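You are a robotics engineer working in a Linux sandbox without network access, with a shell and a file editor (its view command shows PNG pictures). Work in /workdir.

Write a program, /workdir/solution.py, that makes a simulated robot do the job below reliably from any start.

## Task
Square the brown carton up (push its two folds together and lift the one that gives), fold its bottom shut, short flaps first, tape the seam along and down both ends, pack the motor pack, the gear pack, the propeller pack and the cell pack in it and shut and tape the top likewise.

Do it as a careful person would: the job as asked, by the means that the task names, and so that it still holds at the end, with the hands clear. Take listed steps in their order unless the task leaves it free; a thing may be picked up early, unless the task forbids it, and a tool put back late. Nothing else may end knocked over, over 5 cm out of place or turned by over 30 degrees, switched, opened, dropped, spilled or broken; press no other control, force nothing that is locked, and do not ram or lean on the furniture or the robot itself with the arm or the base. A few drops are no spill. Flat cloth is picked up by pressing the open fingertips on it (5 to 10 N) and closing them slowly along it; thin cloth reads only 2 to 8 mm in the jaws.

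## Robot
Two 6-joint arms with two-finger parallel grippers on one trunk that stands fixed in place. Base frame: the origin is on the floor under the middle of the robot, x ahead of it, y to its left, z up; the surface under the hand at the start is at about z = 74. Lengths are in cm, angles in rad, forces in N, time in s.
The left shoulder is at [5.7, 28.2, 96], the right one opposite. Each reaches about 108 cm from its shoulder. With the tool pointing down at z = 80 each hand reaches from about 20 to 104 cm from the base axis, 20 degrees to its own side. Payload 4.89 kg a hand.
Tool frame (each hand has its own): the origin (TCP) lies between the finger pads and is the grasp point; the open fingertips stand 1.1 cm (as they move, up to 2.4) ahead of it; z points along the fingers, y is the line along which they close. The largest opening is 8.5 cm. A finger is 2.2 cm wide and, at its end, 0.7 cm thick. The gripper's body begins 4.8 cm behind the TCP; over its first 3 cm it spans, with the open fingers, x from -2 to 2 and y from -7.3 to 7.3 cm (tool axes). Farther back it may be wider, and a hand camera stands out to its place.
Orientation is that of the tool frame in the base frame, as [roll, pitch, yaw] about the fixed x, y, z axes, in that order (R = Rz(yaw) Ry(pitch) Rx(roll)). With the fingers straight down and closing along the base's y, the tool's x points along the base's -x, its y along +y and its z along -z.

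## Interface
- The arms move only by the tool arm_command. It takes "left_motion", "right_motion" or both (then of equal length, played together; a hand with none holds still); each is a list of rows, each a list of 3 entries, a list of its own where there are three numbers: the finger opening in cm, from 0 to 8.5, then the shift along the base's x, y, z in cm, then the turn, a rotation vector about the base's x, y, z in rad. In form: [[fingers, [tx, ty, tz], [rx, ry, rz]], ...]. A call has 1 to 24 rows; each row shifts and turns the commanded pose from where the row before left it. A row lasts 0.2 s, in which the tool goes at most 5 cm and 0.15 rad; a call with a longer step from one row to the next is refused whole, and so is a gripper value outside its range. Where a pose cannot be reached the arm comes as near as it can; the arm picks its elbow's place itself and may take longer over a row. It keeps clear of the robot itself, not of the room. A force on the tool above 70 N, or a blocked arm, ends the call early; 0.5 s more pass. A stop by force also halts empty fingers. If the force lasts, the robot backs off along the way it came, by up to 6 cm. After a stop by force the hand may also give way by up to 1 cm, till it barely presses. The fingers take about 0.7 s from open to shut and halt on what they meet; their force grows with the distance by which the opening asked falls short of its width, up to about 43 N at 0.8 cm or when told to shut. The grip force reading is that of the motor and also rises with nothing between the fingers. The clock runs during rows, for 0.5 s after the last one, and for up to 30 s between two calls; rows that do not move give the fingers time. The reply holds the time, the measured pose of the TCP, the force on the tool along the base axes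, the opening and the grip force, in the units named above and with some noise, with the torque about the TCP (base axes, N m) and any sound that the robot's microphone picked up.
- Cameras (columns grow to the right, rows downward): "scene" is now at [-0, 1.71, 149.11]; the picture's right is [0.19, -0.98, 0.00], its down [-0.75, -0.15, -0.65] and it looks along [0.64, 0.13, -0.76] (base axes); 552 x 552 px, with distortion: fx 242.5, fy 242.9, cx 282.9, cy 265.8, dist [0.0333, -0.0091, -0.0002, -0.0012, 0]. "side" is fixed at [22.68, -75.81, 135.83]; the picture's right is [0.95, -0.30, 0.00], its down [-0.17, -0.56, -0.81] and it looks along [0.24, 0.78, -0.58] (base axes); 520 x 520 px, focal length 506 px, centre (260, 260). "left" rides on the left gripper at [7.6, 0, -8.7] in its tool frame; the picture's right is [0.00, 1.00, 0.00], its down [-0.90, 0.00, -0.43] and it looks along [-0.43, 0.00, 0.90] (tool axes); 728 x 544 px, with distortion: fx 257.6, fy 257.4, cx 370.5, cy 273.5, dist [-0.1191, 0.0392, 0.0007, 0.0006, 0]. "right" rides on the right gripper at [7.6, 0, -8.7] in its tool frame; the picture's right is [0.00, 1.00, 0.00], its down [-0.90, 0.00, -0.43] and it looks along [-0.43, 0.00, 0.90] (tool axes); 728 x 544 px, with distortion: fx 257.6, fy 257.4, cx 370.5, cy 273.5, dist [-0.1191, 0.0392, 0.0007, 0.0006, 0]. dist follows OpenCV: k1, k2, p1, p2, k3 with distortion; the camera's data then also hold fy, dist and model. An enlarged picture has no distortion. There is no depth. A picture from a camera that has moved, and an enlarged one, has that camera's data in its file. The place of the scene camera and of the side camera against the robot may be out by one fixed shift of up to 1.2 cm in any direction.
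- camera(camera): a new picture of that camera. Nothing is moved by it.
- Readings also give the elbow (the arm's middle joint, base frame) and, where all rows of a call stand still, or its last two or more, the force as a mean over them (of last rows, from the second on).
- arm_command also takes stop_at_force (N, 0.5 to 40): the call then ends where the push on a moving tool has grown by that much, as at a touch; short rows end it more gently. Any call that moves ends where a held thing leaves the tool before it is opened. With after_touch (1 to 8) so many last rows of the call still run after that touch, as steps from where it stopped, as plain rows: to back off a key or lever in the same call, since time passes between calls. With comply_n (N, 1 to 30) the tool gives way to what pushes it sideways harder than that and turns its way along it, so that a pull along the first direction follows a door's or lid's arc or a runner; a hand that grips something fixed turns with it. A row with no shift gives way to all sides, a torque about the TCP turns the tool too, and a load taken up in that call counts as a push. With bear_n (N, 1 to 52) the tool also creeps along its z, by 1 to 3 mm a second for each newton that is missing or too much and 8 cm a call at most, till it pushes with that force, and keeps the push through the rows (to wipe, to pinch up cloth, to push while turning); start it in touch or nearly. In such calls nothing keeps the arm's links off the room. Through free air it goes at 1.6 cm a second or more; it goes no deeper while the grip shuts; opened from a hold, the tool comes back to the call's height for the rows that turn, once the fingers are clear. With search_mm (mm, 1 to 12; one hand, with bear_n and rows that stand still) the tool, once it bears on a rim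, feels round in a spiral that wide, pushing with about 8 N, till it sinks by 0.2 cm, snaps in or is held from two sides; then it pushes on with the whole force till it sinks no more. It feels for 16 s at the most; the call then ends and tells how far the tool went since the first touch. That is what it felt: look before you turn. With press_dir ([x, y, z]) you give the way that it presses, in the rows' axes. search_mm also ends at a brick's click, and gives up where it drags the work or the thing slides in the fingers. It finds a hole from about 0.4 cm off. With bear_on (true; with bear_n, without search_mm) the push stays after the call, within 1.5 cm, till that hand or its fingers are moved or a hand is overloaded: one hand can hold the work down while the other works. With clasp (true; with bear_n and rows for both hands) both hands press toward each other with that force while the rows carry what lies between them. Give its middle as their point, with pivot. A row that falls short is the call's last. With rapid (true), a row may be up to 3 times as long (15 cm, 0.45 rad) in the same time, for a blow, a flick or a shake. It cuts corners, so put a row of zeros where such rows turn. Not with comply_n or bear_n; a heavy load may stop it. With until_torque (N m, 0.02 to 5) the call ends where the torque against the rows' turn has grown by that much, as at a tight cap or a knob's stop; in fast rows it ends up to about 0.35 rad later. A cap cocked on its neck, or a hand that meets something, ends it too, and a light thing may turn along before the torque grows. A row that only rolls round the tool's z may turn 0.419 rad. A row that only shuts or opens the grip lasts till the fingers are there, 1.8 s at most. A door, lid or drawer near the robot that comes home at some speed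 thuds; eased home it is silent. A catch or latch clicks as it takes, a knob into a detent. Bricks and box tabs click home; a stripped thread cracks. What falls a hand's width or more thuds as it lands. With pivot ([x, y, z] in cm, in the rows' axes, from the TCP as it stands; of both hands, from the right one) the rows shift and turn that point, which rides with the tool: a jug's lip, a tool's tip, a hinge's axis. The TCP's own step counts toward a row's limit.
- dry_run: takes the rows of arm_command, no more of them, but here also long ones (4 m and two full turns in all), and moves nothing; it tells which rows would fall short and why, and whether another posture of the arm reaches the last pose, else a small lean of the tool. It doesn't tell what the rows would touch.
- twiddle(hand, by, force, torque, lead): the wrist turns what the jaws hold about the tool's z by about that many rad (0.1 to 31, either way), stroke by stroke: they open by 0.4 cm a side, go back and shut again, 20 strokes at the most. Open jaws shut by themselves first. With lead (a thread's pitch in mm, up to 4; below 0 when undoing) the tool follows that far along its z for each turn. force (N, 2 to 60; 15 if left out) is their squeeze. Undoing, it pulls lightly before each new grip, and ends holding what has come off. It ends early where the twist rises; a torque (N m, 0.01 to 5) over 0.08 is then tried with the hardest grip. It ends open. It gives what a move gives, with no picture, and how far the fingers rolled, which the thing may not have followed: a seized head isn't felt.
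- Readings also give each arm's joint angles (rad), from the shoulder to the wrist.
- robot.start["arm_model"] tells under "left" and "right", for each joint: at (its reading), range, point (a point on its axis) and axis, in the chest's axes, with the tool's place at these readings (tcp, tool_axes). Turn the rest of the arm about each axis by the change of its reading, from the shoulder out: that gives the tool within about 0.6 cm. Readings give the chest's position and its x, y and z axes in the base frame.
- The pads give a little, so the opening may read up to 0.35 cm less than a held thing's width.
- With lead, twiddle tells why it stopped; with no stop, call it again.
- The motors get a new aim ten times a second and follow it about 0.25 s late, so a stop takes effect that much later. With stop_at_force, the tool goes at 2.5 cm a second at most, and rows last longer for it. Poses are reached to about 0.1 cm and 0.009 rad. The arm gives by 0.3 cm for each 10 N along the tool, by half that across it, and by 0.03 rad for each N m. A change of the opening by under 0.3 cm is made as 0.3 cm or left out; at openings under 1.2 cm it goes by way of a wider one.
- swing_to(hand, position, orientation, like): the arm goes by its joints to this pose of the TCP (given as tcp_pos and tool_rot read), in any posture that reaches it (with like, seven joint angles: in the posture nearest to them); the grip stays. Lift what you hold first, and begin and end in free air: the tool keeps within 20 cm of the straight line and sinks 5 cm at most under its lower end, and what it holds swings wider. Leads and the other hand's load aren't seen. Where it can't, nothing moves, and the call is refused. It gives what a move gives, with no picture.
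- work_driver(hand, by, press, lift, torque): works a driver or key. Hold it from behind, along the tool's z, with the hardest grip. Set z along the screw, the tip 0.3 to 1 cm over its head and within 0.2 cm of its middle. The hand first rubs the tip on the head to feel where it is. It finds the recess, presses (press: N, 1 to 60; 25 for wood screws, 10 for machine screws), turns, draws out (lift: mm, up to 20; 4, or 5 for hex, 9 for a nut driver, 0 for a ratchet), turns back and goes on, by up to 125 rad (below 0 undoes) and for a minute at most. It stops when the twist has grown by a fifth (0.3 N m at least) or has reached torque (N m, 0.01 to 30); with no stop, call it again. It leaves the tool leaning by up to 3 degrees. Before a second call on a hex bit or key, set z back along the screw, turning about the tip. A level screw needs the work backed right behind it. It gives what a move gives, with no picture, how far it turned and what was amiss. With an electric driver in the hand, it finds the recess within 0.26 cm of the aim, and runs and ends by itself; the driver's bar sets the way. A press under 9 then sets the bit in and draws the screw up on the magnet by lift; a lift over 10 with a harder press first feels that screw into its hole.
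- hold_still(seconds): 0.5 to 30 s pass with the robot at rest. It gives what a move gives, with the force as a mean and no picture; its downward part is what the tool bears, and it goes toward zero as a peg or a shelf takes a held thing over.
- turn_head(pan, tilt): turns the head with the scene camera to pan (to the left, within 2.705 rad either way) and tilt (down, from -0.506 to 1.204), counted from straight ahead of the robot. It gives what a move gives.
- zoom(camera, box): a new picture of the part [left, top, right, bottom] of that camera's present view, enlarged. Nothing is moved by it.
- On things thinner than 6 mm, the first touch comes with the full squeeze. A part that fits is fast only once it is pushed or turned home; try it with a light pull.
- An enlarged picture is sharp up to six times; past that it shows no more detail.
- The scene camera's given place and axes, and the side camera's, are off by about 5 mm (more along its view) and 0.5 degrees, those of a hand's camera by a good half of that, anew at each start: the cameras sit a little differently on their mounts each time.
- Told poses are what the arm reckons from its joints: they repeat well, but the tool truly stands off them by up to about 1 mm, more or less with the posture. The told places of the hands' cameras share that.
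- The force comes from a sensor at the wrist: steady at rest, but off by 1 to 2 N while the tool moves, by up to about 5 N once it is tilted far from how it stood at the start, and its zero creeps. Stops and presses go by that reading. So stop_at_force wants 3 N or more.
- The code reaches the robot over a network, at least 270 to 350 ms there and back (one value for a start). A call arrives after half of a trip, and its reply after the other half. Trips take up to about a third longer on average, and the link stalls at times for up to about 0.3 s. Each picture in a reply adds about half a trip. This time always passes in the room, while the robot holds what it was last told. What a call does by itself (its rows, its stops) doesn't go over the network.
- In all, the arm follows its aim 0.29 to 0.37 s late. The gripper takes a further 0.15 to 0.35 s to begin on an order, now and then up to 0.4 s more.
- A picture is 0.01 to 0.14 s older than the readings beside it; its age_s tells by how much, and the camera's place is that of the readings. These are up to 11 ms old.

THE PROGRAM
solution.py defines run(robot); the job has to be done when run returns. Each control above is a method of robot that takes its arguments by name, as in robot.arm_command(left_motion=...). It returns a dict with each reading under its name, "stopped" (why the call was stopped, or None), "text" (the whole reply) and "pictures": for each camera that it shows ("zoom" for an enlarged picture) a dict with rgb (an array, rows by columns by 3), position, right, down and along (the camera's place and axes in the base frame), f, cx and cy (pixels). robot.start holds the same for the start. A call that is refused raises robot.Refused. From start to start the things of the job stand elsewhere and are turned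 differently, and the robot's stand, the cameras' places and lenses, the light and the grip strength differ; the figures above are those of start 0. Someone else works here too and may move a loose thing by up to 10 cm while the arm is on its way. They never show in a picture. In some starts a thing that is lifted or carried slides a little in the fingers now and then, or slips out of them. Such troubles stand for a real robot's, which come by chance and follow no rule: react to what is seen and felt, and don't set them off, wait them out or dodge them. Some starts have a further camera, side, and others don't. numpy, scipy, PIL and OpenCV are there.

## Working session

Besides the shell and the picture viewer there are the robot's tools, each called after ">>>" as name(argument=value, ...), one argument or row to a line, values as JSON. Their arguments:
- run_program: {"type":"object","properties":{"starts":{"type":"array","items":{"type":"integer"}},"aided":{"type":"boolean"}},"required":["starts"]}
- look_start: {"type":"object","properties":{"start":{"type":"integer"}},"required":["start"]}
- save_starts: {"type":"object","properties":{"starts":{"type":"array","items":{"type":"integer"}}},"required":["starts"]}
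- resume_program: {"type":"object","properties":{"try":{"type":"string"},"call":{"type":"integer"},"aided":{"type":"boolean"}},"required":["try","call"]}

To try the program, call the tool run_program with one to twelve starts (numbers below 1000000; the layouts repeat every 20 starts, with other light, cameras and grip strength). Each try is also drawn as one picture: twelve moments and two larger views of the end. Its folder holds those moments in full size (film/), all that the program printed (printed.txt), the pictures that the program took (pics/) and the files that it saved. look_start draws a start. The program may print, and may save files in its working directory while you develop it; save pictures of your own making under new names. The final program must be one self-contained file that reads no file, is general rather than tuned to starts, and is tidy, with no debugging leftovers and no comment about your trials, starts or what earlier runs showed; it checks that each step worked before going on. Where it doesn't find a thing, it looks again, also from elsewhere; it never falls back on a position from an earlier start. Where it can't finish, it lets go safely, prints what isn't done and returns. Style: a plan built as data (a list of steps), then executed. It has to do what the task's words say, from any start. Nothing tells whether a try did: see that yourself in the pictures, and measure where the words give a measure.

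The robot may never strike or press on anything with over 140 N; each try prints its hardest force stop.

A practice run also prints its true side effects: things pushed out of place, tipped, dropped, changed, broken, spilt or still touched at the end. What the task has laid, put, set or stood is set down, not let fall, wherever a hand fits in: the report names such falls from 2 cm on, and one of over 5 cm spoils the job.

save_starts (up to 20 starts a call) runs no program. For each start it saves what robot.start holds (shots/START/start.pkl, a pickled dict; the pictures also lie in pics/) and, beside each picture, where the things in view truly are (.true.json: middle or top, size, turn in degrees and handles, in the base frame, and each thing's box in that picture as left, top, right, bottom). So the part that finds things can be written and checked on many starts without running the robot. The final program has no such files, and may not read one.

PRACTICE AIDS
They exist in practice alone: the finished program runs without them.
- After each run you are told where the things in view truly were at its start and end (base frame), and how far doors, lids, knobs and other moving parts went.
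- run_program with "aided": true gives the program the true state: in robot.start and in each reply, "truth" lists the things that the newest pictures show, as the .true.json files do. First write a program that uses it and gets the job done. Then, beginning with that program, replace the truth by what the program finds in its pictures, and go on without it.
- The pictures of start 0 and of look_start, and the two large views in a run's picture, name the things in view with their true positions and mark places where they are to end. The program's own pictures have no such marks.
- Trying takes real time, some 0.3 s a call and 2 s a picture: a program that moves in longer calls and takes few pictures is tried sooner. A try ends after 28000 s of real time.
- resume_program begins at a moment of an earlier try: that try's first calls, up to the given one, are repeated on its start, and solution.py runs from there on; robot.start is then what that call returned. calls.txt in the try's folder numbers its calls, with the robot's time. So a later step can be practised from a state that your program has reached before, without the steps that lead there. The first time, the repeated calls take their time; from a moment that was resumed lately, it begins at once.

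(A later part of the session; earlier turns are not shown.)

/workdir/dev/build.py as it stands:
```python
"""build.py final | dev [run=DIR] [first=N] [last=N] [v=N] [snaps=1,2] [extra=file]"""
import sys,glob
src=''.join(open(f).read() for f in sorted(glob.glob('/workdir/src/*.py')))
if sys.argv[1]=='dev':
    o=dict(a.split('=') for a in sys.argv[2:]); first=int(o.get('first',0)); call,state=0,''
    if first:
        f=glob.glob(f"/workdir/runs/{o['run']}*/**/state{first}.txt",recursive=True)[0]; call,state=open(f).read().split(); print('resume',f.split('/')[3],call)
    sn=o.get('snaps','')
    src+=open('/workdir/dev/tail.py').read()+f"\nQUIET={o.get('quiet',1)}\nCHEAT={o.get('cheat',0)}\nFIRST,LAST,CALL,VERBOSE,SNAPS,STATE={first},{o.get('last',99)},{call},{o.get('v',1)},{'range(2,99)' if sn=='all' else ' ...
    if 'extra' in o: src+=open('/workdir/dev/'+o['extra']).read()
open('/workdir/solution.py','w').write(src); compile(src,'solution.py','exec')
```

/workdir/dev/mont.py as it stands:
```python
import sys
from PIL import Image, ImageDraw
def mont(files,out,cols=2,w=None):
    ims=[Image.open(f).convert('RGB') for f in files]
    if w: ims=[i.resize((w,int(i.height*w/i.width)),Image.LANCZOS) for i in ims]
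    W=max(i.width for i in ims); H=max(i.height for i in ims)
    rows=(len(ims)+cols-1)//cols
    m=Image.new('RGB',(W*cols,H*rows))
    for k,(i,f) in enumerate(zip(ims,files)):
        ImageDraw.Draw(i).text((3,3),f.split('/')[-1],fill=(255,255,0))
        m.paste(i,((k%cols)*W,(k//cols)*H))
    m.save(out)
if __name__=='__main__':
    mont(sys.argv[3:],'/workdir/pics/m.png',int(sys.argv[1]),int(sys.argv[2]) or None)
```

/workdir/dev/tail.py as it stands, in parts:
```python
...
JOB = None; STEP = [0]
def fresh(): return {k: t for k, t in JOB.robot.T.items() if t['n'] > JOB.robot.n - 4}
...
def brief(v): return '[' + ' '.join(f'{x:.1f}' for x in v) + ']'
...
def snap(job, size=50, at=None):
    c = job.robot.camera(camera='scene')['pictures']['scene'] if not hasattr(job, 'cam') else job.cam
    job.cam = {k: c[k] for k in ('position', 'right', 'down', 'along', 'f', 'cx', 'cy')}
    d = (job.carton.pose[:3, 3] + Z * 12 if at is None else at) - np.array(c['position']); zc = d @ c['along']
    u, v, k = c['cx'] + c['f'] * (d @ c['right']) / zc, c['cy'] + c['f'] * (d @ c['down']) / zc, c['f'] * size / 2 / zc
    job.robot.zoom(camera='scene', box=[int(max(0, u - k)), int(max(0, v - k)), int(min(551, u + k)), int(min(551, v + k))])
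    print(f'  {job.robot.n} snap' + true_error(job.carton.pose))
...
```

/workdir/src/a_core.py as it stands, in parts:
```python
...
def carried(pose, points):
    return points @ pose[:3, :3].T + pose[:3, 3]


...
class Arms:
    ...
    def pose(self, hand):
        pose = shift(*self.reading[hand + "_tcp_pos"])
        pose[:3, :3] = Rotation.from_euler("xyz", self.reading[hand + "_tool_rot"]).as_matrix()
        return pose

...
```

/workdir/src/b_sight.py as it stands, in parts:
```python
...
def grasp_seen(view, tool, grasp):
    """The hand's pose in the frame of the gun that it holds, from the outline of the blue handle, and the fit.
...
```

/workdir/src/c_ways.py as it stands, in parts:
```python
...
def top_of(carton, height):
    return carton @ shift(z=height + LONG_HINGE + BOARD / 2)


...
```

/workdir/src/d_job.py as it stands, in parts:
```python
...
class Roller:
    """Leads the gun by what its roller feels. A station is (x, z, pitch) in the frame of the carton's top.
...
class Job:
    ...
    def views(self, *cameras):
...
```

```bash
cd /workdir && cut -c1-220 runs/052_start8/printed.txt; ls runs/052_start8/pics | tail -30
```

```text
#20 fold the top's short flaps @227 534s
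  230 carton 3,2 moved [-0.2 0.0 -0.9] fit 0.31 err [-0.2 0.0 -0.5] bbf=90 bw=92 fbf=90 lbf=90 lw=88 rbf=90 rw=88
  242 snap F[ 0.32 -7.94  4.7 ] B[-0.64  7.35  4.7 ] L[10.53 -0.04  4.7 ] R[-10.85  -0.56   4.7 ] dyaw 1.5 bbf=90 bw=92 fbf=90 lbf=90 ltf=93 lw=88 rbf=90 rtf=94 rw=88
#21 fold the top's long flaps @242 561s
  245 carton 3,3 moved [0.1 -0.3 0.3] fit 0.52 err [0.2 -0.0 -1.2] bbf=90 bw=92 fbf=90 lbf=90 ltf=93 lw=88 rbf=90 rtf=94 rw=88
  258 carton 3,4 moved [-0.0 -0.2 1.8] fit 0.46 err [0.2 -0.0 -0.4] bbf=90 btf=89 bw=92 fbf=90 ftf=90 ltf=90 lw=88 rtf=90 rw=88
  259 snap F[ 0.15 -7.7   4.7 ] B[-0.62  7.62  4.7 ] L[10.47  0.08  4.7 ] R[-10.91  -0.02   4.7 ] dyaw 0.4 bbf=90 btf=89 bw=92 fbf=90 ftf=90 ltf=90 lw=88 rtf=90 rw=88
#22 take the tape gun for the top @259 596s
  search legs_for [ 25.  -0. -15.] room 0.4 at 13
  262 see_thing tape gun [51.5 -56.8 -19.5] fit 0.51 err [0.7 -0.0 0.5]
  search legs_for [ 25.  -0. -15.] room 0.4 at 13
  266 grasp slide 0.8 turn -0.6 fit 0.67 err [-0.2 0.1 -0.1]
  269 snap F[ 0.15 -7.7   4.7 ] B[-0.62  7.62  4.7 ] R[-10.91  -0.02   4.7 ] dyaw 0.4 bbf=90 btf=89 bw=92 ftf=90 rtf=90 rw=88
#23 tape the top @269 626s
  271 grasp slide -0.0 turn 1.8 fit 0.64 err [-0.1 0.0 -0.1]
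  276 640s move:1014 r1 l[1.5 -1.2 10.7] R[1.3 -3.4 -3.1]w2.20 [10.94 -5.8  95.  ] heard: rip
  278 643s move:1014 r3 l[1.4 -1.2 11.0] R[1.9 -2.8 -4.6]w2.23 [10.75 -4.07 95.  ] heard: rip, snap, rip
  279 645s move:1014 r3 l[1.0 -0.9 10.9] R[1.7 -3.2 -4.4]w2.23 [10.72 -2.33 95.  ] heard: rip
  280 646s move:1014 r3 l[1.3 -0.9 10.4] R[1.6 -3.3 -4.7]w2.23 [10.68 -0.6  95.  ] heard: rip
  282 650s move:1014 r3 l[0.9 -1.7 10.3] R[-2.0 -2.9 3.2]w2.20 [10.   1.1 90. ] heard: rip
  286 656s move:1014 r5 l[1.5 -1.8 8.7] R[-1.8 -3.0 6.6]w2.20 [ 8.    0.96 80.  ] heard: rip
  287 658s move:1014 r4 l[1.5 -1.8 8.2] R[-1.6 -2.7 5.0]w2.20 [ 6.5   0.97 74.  ] heard: rip
  289 661s hold_beside_lane:1391 r7 L[-0.3 -0.2 -1.2]w2.99 r[-2.3 -3.0 -3.7] STOP row 3 (left hand): the held thing left the tool; 
  290 663s hold_beside_lane:1391 r5 L[-2.1 -6.3 -1.5]w2.95 r[-0.5 3.1 -3.7] heard: snap
  311 snap F[ 0.09 -7.61  4.7 ] B[-0.67  7.7   4.7 ] L[10.47  0.08  4.7 ] R[-10.91  -0.02   4.7 ] dyaw 0.4 bbf=90 btf=90 bw=92 ftf=90 ltf=90 lw=88 rtf=90 rw=88
Could not tape the top: the tape did not stick to the flaps.
#22 take the tape gun for the top @312 695s
  314 grasp slide 0.5 turn -3.8 fit 0.09 err [1.0 -0.2 -3.9]
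  315 snap F[ 0.09 -7.61  4.7 ] B[-0.67  7.7   4.7 ] L[10.47  0.08  4.7 ] R[-10.91  -0.02   4.7 ] dyaw 0.4 btf=90 bw=92 ftf=90 ltf=90 lw=88 rtf=90 rw=88
Could not take the tape gun for the top: the gun does not sit in the fingers as it should.
#22 take the tape gun for the top @316 703s
  318 grasp slide 0.3 turn 8.6 fit 0.11 err [2.0 -0.3 -2.5]
  319 snap F[ 0.09 -7.61  4.7 ] B[-0.62  7.62  4.7 ] L[10.47  0.08  4.7 ] R[-10.91  -0.02   4.7 ] dyaw 0.4 btf=90 bw=92 ftf=90 ltf=90 lw=88 rtf=90 rw=88
Could not take the tape gun for the top: the gun does not sit in the fingers as it should.
#22 take the tape gun for the top @320 710s
  322 grasp slide 0.2 turn 9.3 fit 0.13 err [2.1 -0.2 -2.6]
  323 snap F[ 0.09 -7.61  4.7 ] B[-0.62  7.62  4.7 ] L[10.47  0.08  4.7 ] R[-10.91  -0.02   4.7 ] dyaw 0.4 btf=90 bw=92 ftf=90 ltf=90 lw=88 rtf=90 rw=88
Could not take the tape gun for the top: the gun does not sit in the fingers as it should.
#22 take the tape gun for the top @324 717s
  326 grasp slide 0.2 turn 9.1 fit 0.14 err [2.1 -0.2 -2.7]
  327 snap F[ 0.09 -7.61  4.7 ] B[-0.62  7.62  4.7 ] L[10.47  0.08  4.7 ] R[-10.91  -0.02   4.7 ] dyaw 0.4 btf=90 bw=92 ftf=90 ltf=90 lw=88 rtf=90 rw=88
Could not take the tape gun for the top: the gun does not sit in the fingers as it should.
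Not done: take the tape gun for the top; tape the top; put the tape gun back after the top; check the top's tape; take the hands clear.
END @327 720s
                                                                                                                                                                                                                            
311_right.json
311_right.png
312_zoom.json
312_zoom.png
315_right.json
315_right.png
319_right.json
319_right.png
323_zoom.json
323_zoom.png
325_right.json
325_right.png
367_zoom.json
367_zoom.png
370_right.json
370_right.png
371_zoom.json
371_zoom.png
374_right.json
374_right.png
375_zoom.json
375_zoom.png
378_right.json
378_right.png
379_zoom.json
379_zoom.png
382_right.json
382_right.png
383_zoom.json
383_zoom.png
```

View /workdir/runs/052_start8/film.png

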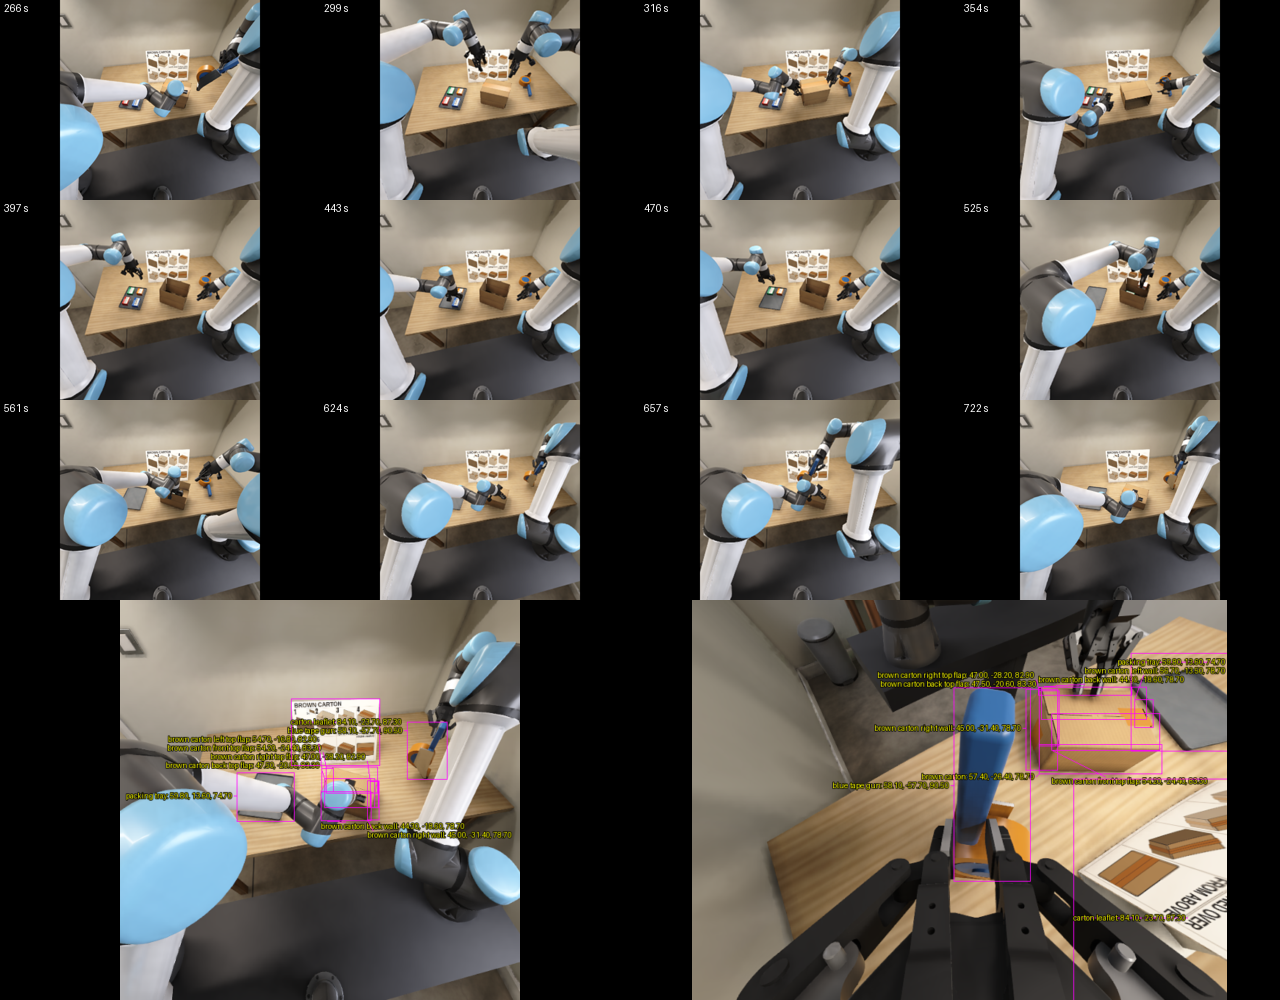

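```bash
cd /workdir && ls runs/052_start8/pics | tr '\n' ' ' | cut -c1-1500; echo; sed -n 265,315p runs/052_start8/calls.txt | cut -c1-200
```

```text
278_zoom.json 278_zoom.png 280_left.json 280_left.png 281_right.json 281_right.png 293_scene.json 293_scene.png 294_zoom.json 294_zoom.png 296_left.json 296_left.png 297_right.json 297_right.png 310_left.json 310_left.png 311_right.json 311_right.png 312_zoom.json 312_zoom.png 315_right.json 315_right.png 319_right.json 319_right.png 323_zoom.json 323_zoom.png 325_right.json 325_right.png 367_zoom.json 367_zoom.png 370_right.json 370_right.png 371_zoom.json 371_zoom.png 374_right.json 374_right.png 375_zoom.json 375_zoom.png 378_right.json 378_right.png 379_zoom.json 379_zoom.png 382_right.json 382_right.png 383_zoom.json 383_zoom.png 

265 618.8 s arm_command
266 619.2 s camera
267 624.3 s arm_command
268 625.5 s arm_command
269 625.9 s zoom
270 632.1 s arm_command
271 632.5 s camera
272 635.1 s arm_command
273 636.6 s arm_command
274 637.8 s arm_command
275 639.0 s arm_command
276 640.2 s arm_command
277 641.5 s arm_command
278 643.1 s arm_command
279 644.8 s arm_command
280 646.4 s arm_command
281 648.0 s arm_command
282 649.6 s arm_command
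283 650.9 s arm_command
284 652.1 s arm_command
285 653.6 s arm_command
286 655.6 s arm_command
287 657.5 s arm_command
288 659.1 s arm_command
289 661.0 s arm_command
290 663.0 s arm_command
291 664.5 s arm_command
292 665.7 s arm_command
293 666.9 s arm_command
294 668.2 s arm_command
295 669.4 s arm_command
296 671.3 s arm_command
297 672.5 s arm_command
298 673.8 s arm_command
299 675.1 s arm_command
300 676.9 s arm_command
301 678.1 s arm_command
302 679.3 s arm_command
303 680.5 s arm_command
304 682.5 s arm_command
305 683.8 s arm_command
306 685.0 s arm_command
307 686.3 s arm_command
308 688.7 s arm_command
309 689.9 s arm_command
310 692.3 s arm_command
311 692.7 s zoom
312 695.3 s arm_command
313 699.4 s arm_command
314 699.8 s camera
315 700.7 s zoom
```

```bash
cd /workdir && P=runs/052_start8/pics; python3 dev/mont.py 2 640 $P/325_right.png $P/367_zoom.png $P/370_right.png $P/371_zoom.png
```

```text
(no output)
```

View /workdir/pics/m.png

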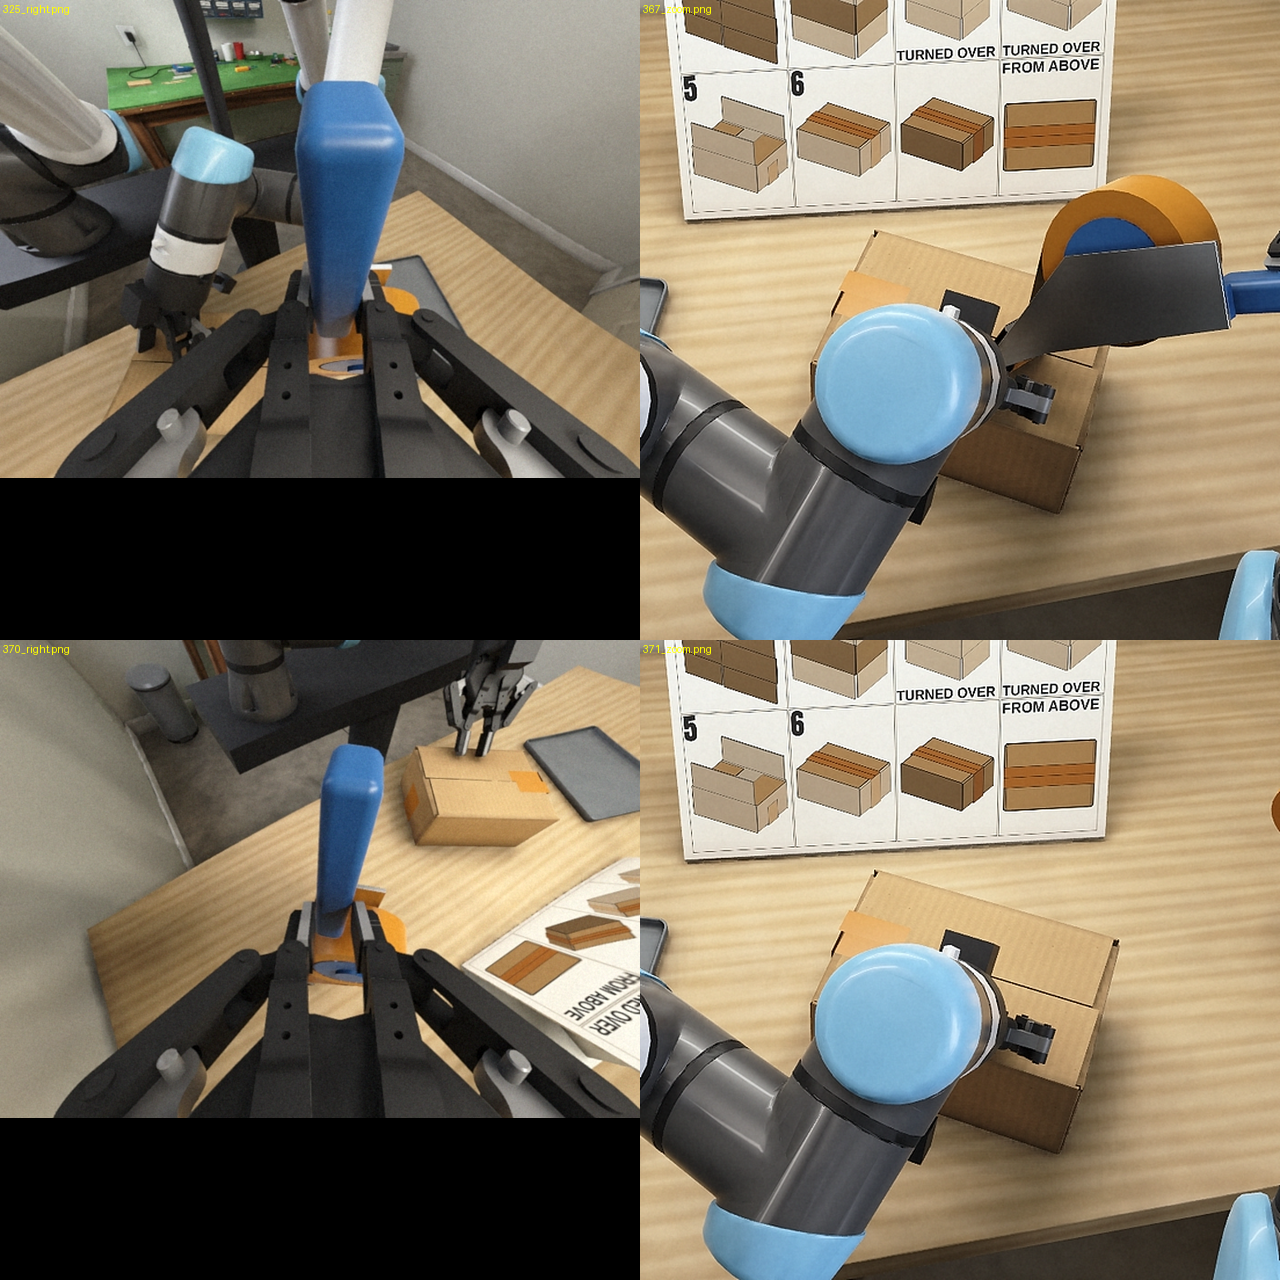

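```bash
cd /workdir && cat > dev/x8.py <<'EOF'

def peek():
    j = JOB; grasp_seen(j.views("right")[0], j.arms.pose("right"), j.grasp); snap(j, 60); j.robot.camera(camera='left')
    t = fresh().get('blue tape gun')
    if t: print('   gun in top frame', brief(carried(np.linalg.inv(top_of(j.carton.pose, j.carton.height)), np.array(t['centre'], float))))
_hb = Job.hold_beside_lane
def hb(self, top):
    peek(); _hb(self, top); peek(); raise Stop
Job.hold_beside_lane = hb
_cl = Roller.climb
def cl(self):
    peek(); _cl(self)
Roller.climb = cl
EOF
python3 dev/build.py dev run=052 first=23 v=2 extra=x8.py
```

```text
resume 052_start8 269
```

>>> resume_program(
  try="052_start8",
  call=269,
  aided=true,
)

```text
start 8: the program ran to its end; ended at 677 s after 36 calls; force stops 0; side effects: kit carton back top is still touched; kit gun is still touched; picture: runs/053_start8/film.png
truly, at the start (base frame, cm): brown carton middle [49.0, -13.7, 74.2], turned -91.0 degrees; motor pack middle [55.6, 19.9, 75.9], turned -20.0 degrees; brown carton inside top [45.0, -13.6, 81.8], turned -91.0 degrees; gear pack middle [52.6, 11.4, 75.7], turned -20.0 degrees; propeller pack middle [67.0, 15.8, 75.6], turned -20.0 degrees; cell pack middle [63.9, 7.4, 76.0], turned -20.0 degrees; brown carton back top flap middle [57.2, -28.8, 75.1], turned to 0.0 degrees (shut 90.0, open 0.0); brown carton right top flap middle [56.7, -31.8, 74.4], turned to -0.0 degrees (shut 90.0, open 0.0); packing tray middle [59.8, 13.6, 74.7], turned -110.0 degrees; brown carton back wall middle [48.8, -28.7, 75.1], turned to 178.0 degrees (shut 90.0, open 0.0); brown carton front top flap middle [57.4, -13.8, 74.2], turned to 0.0 degrees (shut 90.0, open 0.0); carton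 leaflet middle [84.1, -23.7, 87.3], turned -96.0 degrees; brown carton left top flap middle [57.0, -10.8, 74.8], turned to 0.0 degrees (shut 90.0, open 0.0); brown carton right wall middle [48.7, -31.7, 74.4], turned to 2.0 degrees (shut 90.0, open 0.0); brown carton left wall middle [49.0, -10.7, 74.8], turned to 2.0 degrees (shut 90.0, open 0.0); brown carton back bottom flap middle [40.4, -28.6, 75.1], turned to 0.0 degrees (shut 90.0, open 0.0)
truly, at the end (base frame, cm): brown carton middle [57.5, -26.4, 78.7], turned -123.0 degrees; motor pack middle [53.4, -18.9, 76.2], turned 58.0 degrees; propeller pack middle [53.2, -19.0, 78.9], turned 58.0 degrees; cell pack middle [48.3, -27.0, 78.9], turned -122.0 degrees; brown carton back top flap middle [47.5, -20.6, 83.3], turned to 90.2 degrees (shut 90.0, open 0.0); brown carton back wall middle [44.3, -18.6, 78.7], turned to 92.4 degrees (shut 90.0, open 0.0); brown carton right top flap middle [47.0, -28.2, 82.9], turned to 90.0 degrees (shut 90.0, open 0.0); blue tape gun middle [53.0, -17.2, 99.7], turned 83.0 degrees; brown carton front top flap middle [54.3, -24.4, 83.3], turned to 90.3 degrees (shut 90.0, open 0.0); brown carton left top flap middle [54.7, -16.8, 82.9], turned to 90.0 degrees (shut 90.0, open 0.0); brown carton back bottom flap middle [47.5, -20.6, 74.2], turned to 90.0 degrees (shut 90.0, open 0.0); brown carton right wall middle [45.0, -31.5, 78.7], turned to 87.6 degrees (shut 90.0, open 0.0); brown carton left wall middle [56.7, -13.5, 78.7], turned to 87.6 degrees (shut 90.0, open 0.0); brown carton left bottom flap middle [54.7, -16.8, 74.5], turned to 89.7 degrees (shut 90.0, open 0.0); brown carton front bottom flap middle [54.3, -24.4, 74.2], turned to 90.0 degrees (shut 90.0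, open 0.0); carton leaflet middle [84.1, -23.7, 87.3], turned -96.0 degrees
truly, parts that move: brown carton back top flap turns from 90 (shut) to 0 (open) degrees: 0 at the start, 0 to 90.2 on the way, 90.2 at the end; brown carton right top flap turns from 90 (shut) to 0 (open) degrees: -0 at the start, -0 to 93.5 on the way, 90 at the end; brown carton back wall turns from 90 (shut) to 0 (open) degrees: 178 at the start, 92.4 to 178 on the way, 92.4 at the end; brown carton front top flap turns from 90 (shut) to 0 (open) degrees: 0 at the start, -13.9 to 90.3 on the way, 90.3 at the end; brown carton left top flap turns from 90 (shut) to 0 (open) degrees: 0 at the start, 0 to 93.3 on the way, 90 at the end; brown carton right wall turns from 90 (shut) to 0 (open) degrees: 2 at the start, 2 to 87.6 on the way, 87.6 at the end; brown carton left wall turns from 90 (shut) to 0 (open) degrees: 2 at the start, 2 to 87.6 on the way, 87.6 at the end; brown carton back bottom flap turns from 90 (shut) to 0 (open) degrees: 0 at the start, 0 to 90.1 on the way, 90 at the end
] R[0.9 -2.3 3.2]w2.20 [ 5.    0.94 70.  ]
  295 grasp slide 0.0 turn 0.5 fit 0.65 err [-0.1 0.0 -0.0]
  296 snap F[ 0.15 -7.7   4.7 ] B[-0.62  7.62  4.7 ] L[10.47  0.08  4.7 ] R[-10.99  -0.08   4.7 ] dyaw 0.4 bbf=90 btf=90 bw=92 fbf=90 ftf=90 lbf=90 ltf=90 lw=88 rtf=90 rw=88
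   gun in top frame [5.2 0.1 16.2]
  298 668s hold_beside_lane:1391 r7 L[-1.2 -0.2 -1.5]w2.99 r[-0.7 -2.6 -3.0] STOP row 3 (left hand): the held thing left the tool; 
  299 670s hold_beside_lane:1391 r5 L[1.0 0.4 -0.2]w2.99 r[-3.9 -3.4 -0.6]
  300 672s hold_beside_lane:1393 r2 L[1.7 0.5 1.8]w2.99 r[-3.6 -3.4 -0.5]
  301 673s press:373 r1 L[2.0 0.6 5.8]w2.99 r[-3.6 -3.3 -0.5]
  302 674s press:373 r1 L[1.9 0.6 8.0]w2.99 r[-3.4 -3.3 -0.8]
  303 grasp slide 0.4 turn 9.9 fit 0.45 err [-0.2 0.0 0.2]
  304 snap F[ 0.15 -7.7   4.7 ] B[-0.62  7.62  4.7 ] L[10.47  0.08  4.7 ] R[-10.99  -0.08   4.7 ] dyaw 0.4 bbf=90 btf=90 bw=92 fbf=90 ftf=90 lbf=90 ltf=90 lw=88 rtf=90 rw=88
   gun in top frame [5.3 1.1 16.2]
END @305 674s
```

```bash
cd /workdir && cut -c1-200 runs/053_start8/printed.txt; ls runs/053_start8/pics/*.png | tr '\n' ' '
```

```text
#23 tape the top @269 626s
  270 632s travel:410 r24 l[1.2 -1.4 11.0] R[-3.3 -3.9 -3.8]w2.20
  271 grasp slide -0.0 turn 1.8 fit 0.65 err [-0.0 -0.0 -0.1]
  272 635s move:1014 r5 l[1.3 -0.1 11.3] R[-3.1 -3.1 -2.9]w2.20 [13.07 -5.8  95.  ]
  273 636s move:1014 r2 l[1.9 -0.8 10.9] R[-2.9 -3.2 -3.8]w2.20 [11.88 -5.8  95.  ]
  274 638s move:1014 r1 l[1.0 -0.8 11.1] R[-0.7 -3.2 -3.1]w2.20 [11.53 -5.8  95.  ]
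  275 639s move:1014 r1 l[1.7 -0.6 10.8] R[0.8 -2.9 -3.3]w2.20 [11.18 -5.8  95.  ]
  276 640s move:1014 r1 l[1.5 -1.3 10.9] R[1.2 -2.8 -3.1]w2.20 [10.95 -5.8  95.  ] heard: rip
  277 642s move:1014 r1 l[1.3 -0.7 11.2] R[1.9 -3.6 -3.1]w2.20 [10.75 -5.8  95.  ]
  278 643s move:1014 r1 l[1.1 -0.9 10.8] R[2.4 -3.3 -3.4]w2.23 [10.64 -5.8  95.  ]
  279 644s move:1014 r3 l[1.3 -1.2 10.7] R[1.9 -3.1 -4.6]w2.23 [10.62 -4.07 95.  ] heard: rip, snap, rip
  280 646s move:1014 r3 l[1.2 -0.8 11.0] R[1.8 -3.3 -4.5]w2.23 [10.58 -2.33 95.  ] heard: rip
  281 648s move:1014 r3 l[1.1 -1.1 10.5] R[2.0 -3.2 -4.6]w2.23 [10.53 -0.6  95.  ] heard: rip
  282 grasp slide 0.0 turn 0.3 fit 0.57 err [-0.1 0.1 -0.1]
  284 snap F[ 0.15 -7.7   4.7 ] B[-0.62  7.62  4.7 ] R[-10.99  -0.08   4.7 ] dyaw 0.4 bbf=90 btf=90 bw=92 fbf=90 ftf=90 lbf=90 ltf=90 rbf=90 rtf=90 rw=88
   gun in top frame [17.4 0.2 13.1]
  286 652s move:1014 r3 l[1.1 -0.9 10.5] R[-3.2 -3.3 -3.9]w2.20 [10.53  1.2  93.  ] heard: rip
  287 653s move:1014 r2 l[1.7 -1.0 11.1] R[-2.4 -3.3 2.3]w2.20 [10.   1.1 90. ]
  288 655s press:373 r1 L[1.1 -1.5 8.9]w7.16 r[-2.2 -3.0 2.9]
  289 656s press:373 r1 L[1.2 -1.3 9.3]w7.16 r[-2.3 -2.9 3.0]
  290 657s press:373 r1 L[1.3 -1.2 7.4]w7.13 r[-2.1 -3.0 3.0]
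  291 658s move:1014 r2 l[1.0 -1.2 6.8] R[-1.8 -3.0 6.3]w2.20 [ 9.2   1.03 88.  ]
  292 661s move:1014 r5 l[1.0 -1.9 7.0] R[-2.9 -3.1 4.4]w2.20 [ 8.    1.04 80.  ] heard: rip
  293 662s move:1014 r4 l[1.1 -1.3 7.2] R[-2.1 -2.7 3.5]w2.20 [ 6.5  1.  74. ] heard: rip
  294 664s move:1014 r3 l[0.7 -1.1 6.8] R[0.9 -2.3 3.2]w2.20 [ 5.    0.94 70.  ]
  295 grasp slide 0.0 turn 0.5 fit 0.65 err [-0.1 0.0 -0.0]
  296 snap F[ 0.15 -7.7   4.7 ] B[-0.62  7.62  4.7 ] L[10.47  0.08  4.7 ] R[-10.99  -0.08   4.7 ] dyaw 0.4 bbf=90 btf=90 bw=92 fbf=90 ftf=90 lbf=90 ltf=90 lw=88 rtf=90 rw=88
   gun in top frame [5.2 0.1 16.2]
  298 668s hold_beside_lane:1391 r7 L[-1.2 -0.2 -1.5]w2.99 r[-0.7 -2.6 -3.0] STOP row 3 (left hand): the held thing left the tool; 
  299 670s hold_beside_lane:1391 r5 L[1.0 0.4 -0.2]w2.99 r[-3.9 -3.4 -0.6]
  300 672s hold_beside_lane:1393 r2 L[1.7 0.5 1.8]w2.99 r[-3.6 -3.4 -0.5]
  301 673s press:373 r1 L[2.0 0.6 5.8]w2.99 r[-3.6 -3.3 -0.5]
  302 674s press:373 r1 L[1.9 0.6 8.0]w2.99 r[-3.4 -3.3 -0.8]
  303 grasp slide 0.4 turn 9.9 fit 0.45 err [-0.2 0.0 0.2]
  304 snap F[ 0.15 -7.7   4.7 ] B[-0.62  7.62  4.7 ] L[10.47  0.08  4.7 ] R[-10.99  -0.08   4.7 ] dyaw 0.4 bbf=90 btf=90 bw=92 fbf=90 ftf=90 lbf=90 ltf=90 lw=88 rtf=90 rw=88
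   gun in top frame [5.3 1.1 16.2]
END @305 674s
                                                                                                                                                                                                        
runs/053_start8/pics/324_zoom.png runs/053_start8/pics/327_right.png runs/053_start8/pics/338_right.png runs/053_start8/pics/339_scene.png runs/053_start8/pics/340_zoom.png runs/053_start8/pics/341_left.png runs/053_start8/pics/351_right.png runs/053_start8/pics/352_zoom.png runs/053_start8/pics/353_left.png runs/053_start8/pics/359_right.png runs/053_start8/pics/360_zoom.png runs/053_start8/pics/361_left.png 
```

```bash
cd /workdir && P=runs/053_start8/pics; python3 dev/mont.py 2 640 $P/340_zoom.png $P/341_left.png $P/352_zoom.png $P/353_left.png $P/360_zoom.png $P/361_left.png
```

```text
(no output)
```

View /workdir/pics/m.png

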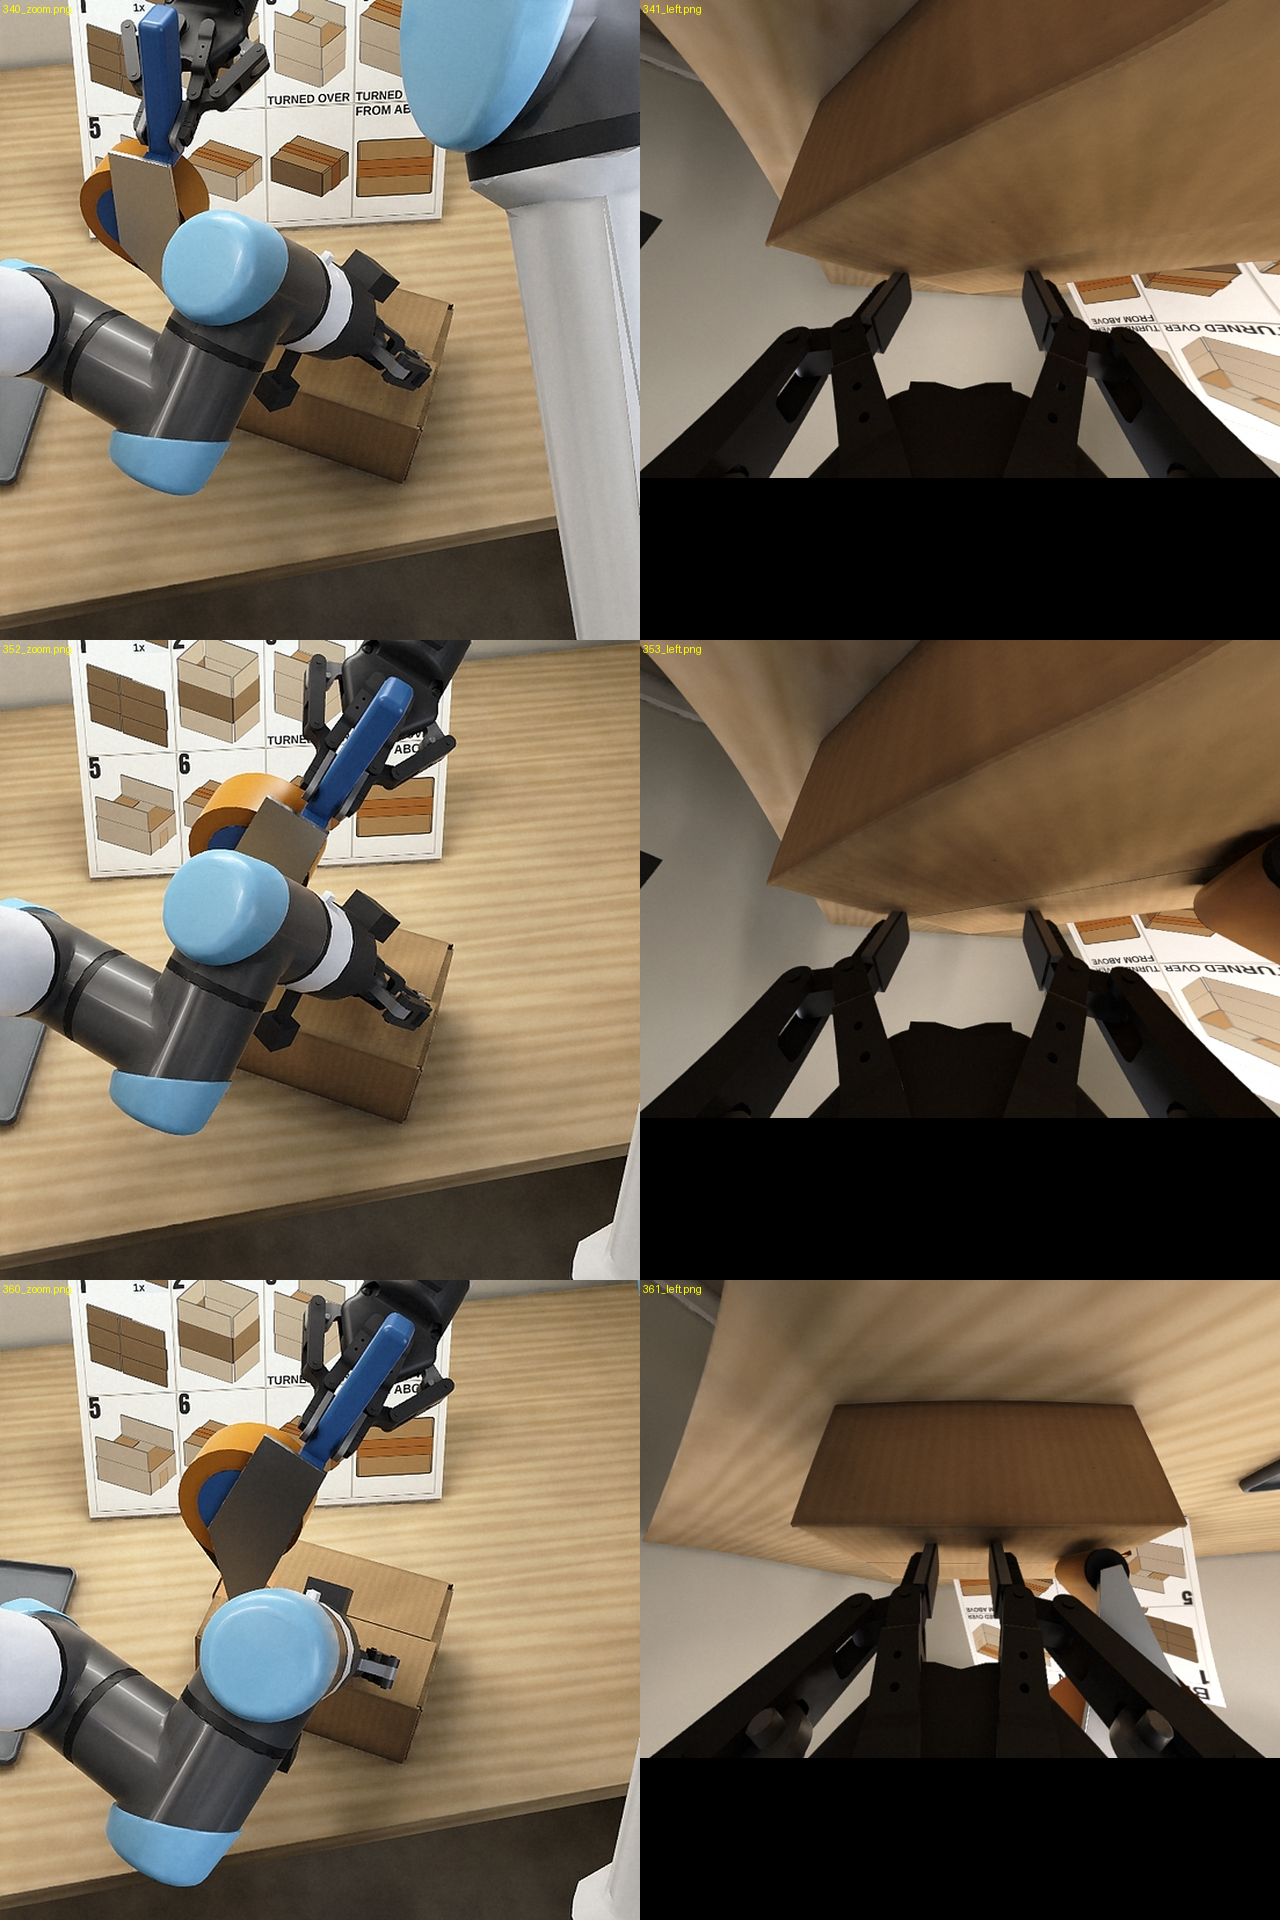

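```bash
cd /workdir && cat dev/vis.py; ls pics | head -50; grep -l . runs/00*/printed.txt | head; ls runs/00[1-6]*/pics | grep zoom | head
```

```text
import sys,json,glob,pickle,time
for f in('a_core','b_sight','c_ways','d_job'): exec(open(f'/workdir/src/{f}.py').read())
np.set_printoptions(precision=2,suppress=True,linewidth=220)
def truth(s):
    T={}
    for f in glob.glob(f'/workdir/shots/{s}/pics/*.true.json'):
        d=json.load(open(f)); L=d if isinstance(d,list) else d.get('things',d)
        for t in L: T[t['name']]=t
    return T
def true_spots(T):
    out={}
    for k,n,off,dy in(('brown carton','flat',(-7.5,0),180),('packing tray','tray',(0,0),0),('carton leaflet','leaflet',(-9.65,0),90),('blue tape gun','gun',(-9.45,-1.7),0),*[(p,p,(0,0),0) for p in PACKS]):
        if k in T: out[n]=spot_of(place(*T[k]['centre'][:2],T[k]['yaw']+dy)@shift(*off))
    return out
def draw(img,view,look,pose,col):
    for m in look.marks:
        u,v=view.pixels(carried(pose,m[:3])); cv2.circle(img,(int(round(u*16)),int(round(v*16))),14,col if m[12]<0 else (255,255,0),-1,cv2.LINE_AA,4)
def loadpic(f):
    c=json.load(open(f[:-4]+'.json')); c['rgb']=cv2.imread(f)[:,:,::-1].copy(); return c
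def loadsee(f):
    d=pickle.load(open(f,'rb')); V=[]
    for p,b,h in d['views']: V.append(View(dict(p,rgb=cv2.imdecode(p['rgb'],1)),b,h))
    d['V']=V; return d
def overlay(V,look,poses,k=1.0):
    out=[]
    for v in V:
        img=(v.rgb*255*(0.5+0.5*v.open[...,None])).astype(np.uint8); img=cv2.resize(img,None,fx=k,fy=k,interpolation=cv2.INTER_CUBIC)
        for pose,col in zip(poses,((255,0,0),(0,0,255),(0,255,0))):
            if pose is None: continue
            eye=carried(np.linalg.inv(pose),v.position)
            for m in look.marks:
                if max((eye-m[:3])@m[6:9],(eye-m[:3])@m[9:12])<0.1*np.linalg.norm(eye-m[:3]): continue
                u,w=(v.pixels(carried(pose,m[:3]))+0.5)*k-0.5; cv2.circle(img,(int(round(u*16)),int(round(w*16))),18,col if m[12]<0 else (255,255,0),-1,cv2.LINE_AA,4)
        out.append(img)
    return out
def save(imgs,cols=2,f='/workdir/pics/m.png'):
    H=max(i.shape[0] for i in imgs); W=max(i.shape[1] for i in imgs); rows=-(-len(imgs)//cols); M=np.zeros((H*rows,W*cols,3),np.uint8)
    for n,i in enumerate(imgs): M[n//cols*H:n//cols*H+i.shape[0],n%cols*W:n%cols*W+i.shape[1]]=i
    cv2.imwrite(f,M[:,:,::-1])
def calib(s):
    st=pickle.load(open(f'/workdir/shots/{s}/start.pkl','rb')); out={}
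    for h in HANDS:
        pose=shift(*st[h+'_tcp_pos']); pose[:3,:3]=Rotation.from_euler('xyz',st[h+'_tool_rot']).as_matrix()
        v=View(st['pictures'][h]); p,fit=fingertips_look(8.5).find([v],pose,1.0,0,0.16,rise=1.2); out[h]=v.axes@(p[:3,3]-pose[:3,3])
    return out
all0.png
all1.png
m.png
runs/002_start0/printed.txt
runs/003_start17/printed.txt
runs/004_start17/printed.txt
runs/005_start17/printed.txt
runs/006_start17/printed.txt
runs/007_start17/printed.txt
runs/008_start17/printed.txt
runs/009_start17/printed.txt
001_zoom.json
001_zoom.png
002_zoom.json
002_zoom.png
003_zoom.json
003_zoom.png
004_zoom.json
004_zoom.png
003_zoom.json
003_zoom.png
```

```bash
cd /workdir && ls runs/00[1-6]*/pics/*zoom.png; python3 dev/mont.py 2 700 $(ls runs/00[1-6]*/pics/*zoom.png | head -4)
```

```text
runs/002_start0/pics/001_zoom.png
runs/002_start0/pics/002_zoom.png
runs/002_start0/pics/003_zoom.png
runs/002_start0/pics/004_zoom.png
runs/003_start17/pics/003_zoom.png
runs/003_start17/pics/007_zoom.png
runs/003_start17/pics/011_zoom.png
runs/003_start17/pics/015_zoom.png
runs/003_start17/pics/019_zoom.png
runs/004_start17/pics/014_zoom.png
runs/004_start17/pics/018_zoom.png
runs/004_start17/pics/020_zoom.png
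runs/004_start17/pics/022_zoom.png
runs/004_start17/pics/025_zoom.png
runs/004_start17/pics/027_zoom.png
runs/005_start17/pics/006_zoom.png
runs/005_start17/pics/008_zoom.png
runs/005_start17/pics/011_zoom.png
runs/005_start17/pics/013_zoom.png
runs/005_start17/pics/015_zoom.png
runs/005_start17/pics/017_zoom.png
runs/005_start17/pics/020_zoom.png
runs/005_start17/pics/022_zoom.png
runs/005_start17/pics/024_zoom.png
runs/005_start17/pics/027_zoom.png
runs/005_start17/pics/029_zoom.png
runs/005_start17/pics/031_zoom.png
runs/006_start17/pics/008_zoom.png
runs/006_start17/pics/010_zoom.png
runs/006_start17/pics/012_zoom.png
runs/006_start17/pics/015_zoom.png
runs/006_start17/pics/017_zoom.png
runs/006_start17/pics/020_zoom.png
runs/006_start17/pics/022_zoom.png
runs/006_start17/pics/026_zoom.png
runs/006_start17/pics/029_zoom.png
runs/006_start17/pics/031_zoom.png
runs/006_start17/pics/034_zoom.png
```

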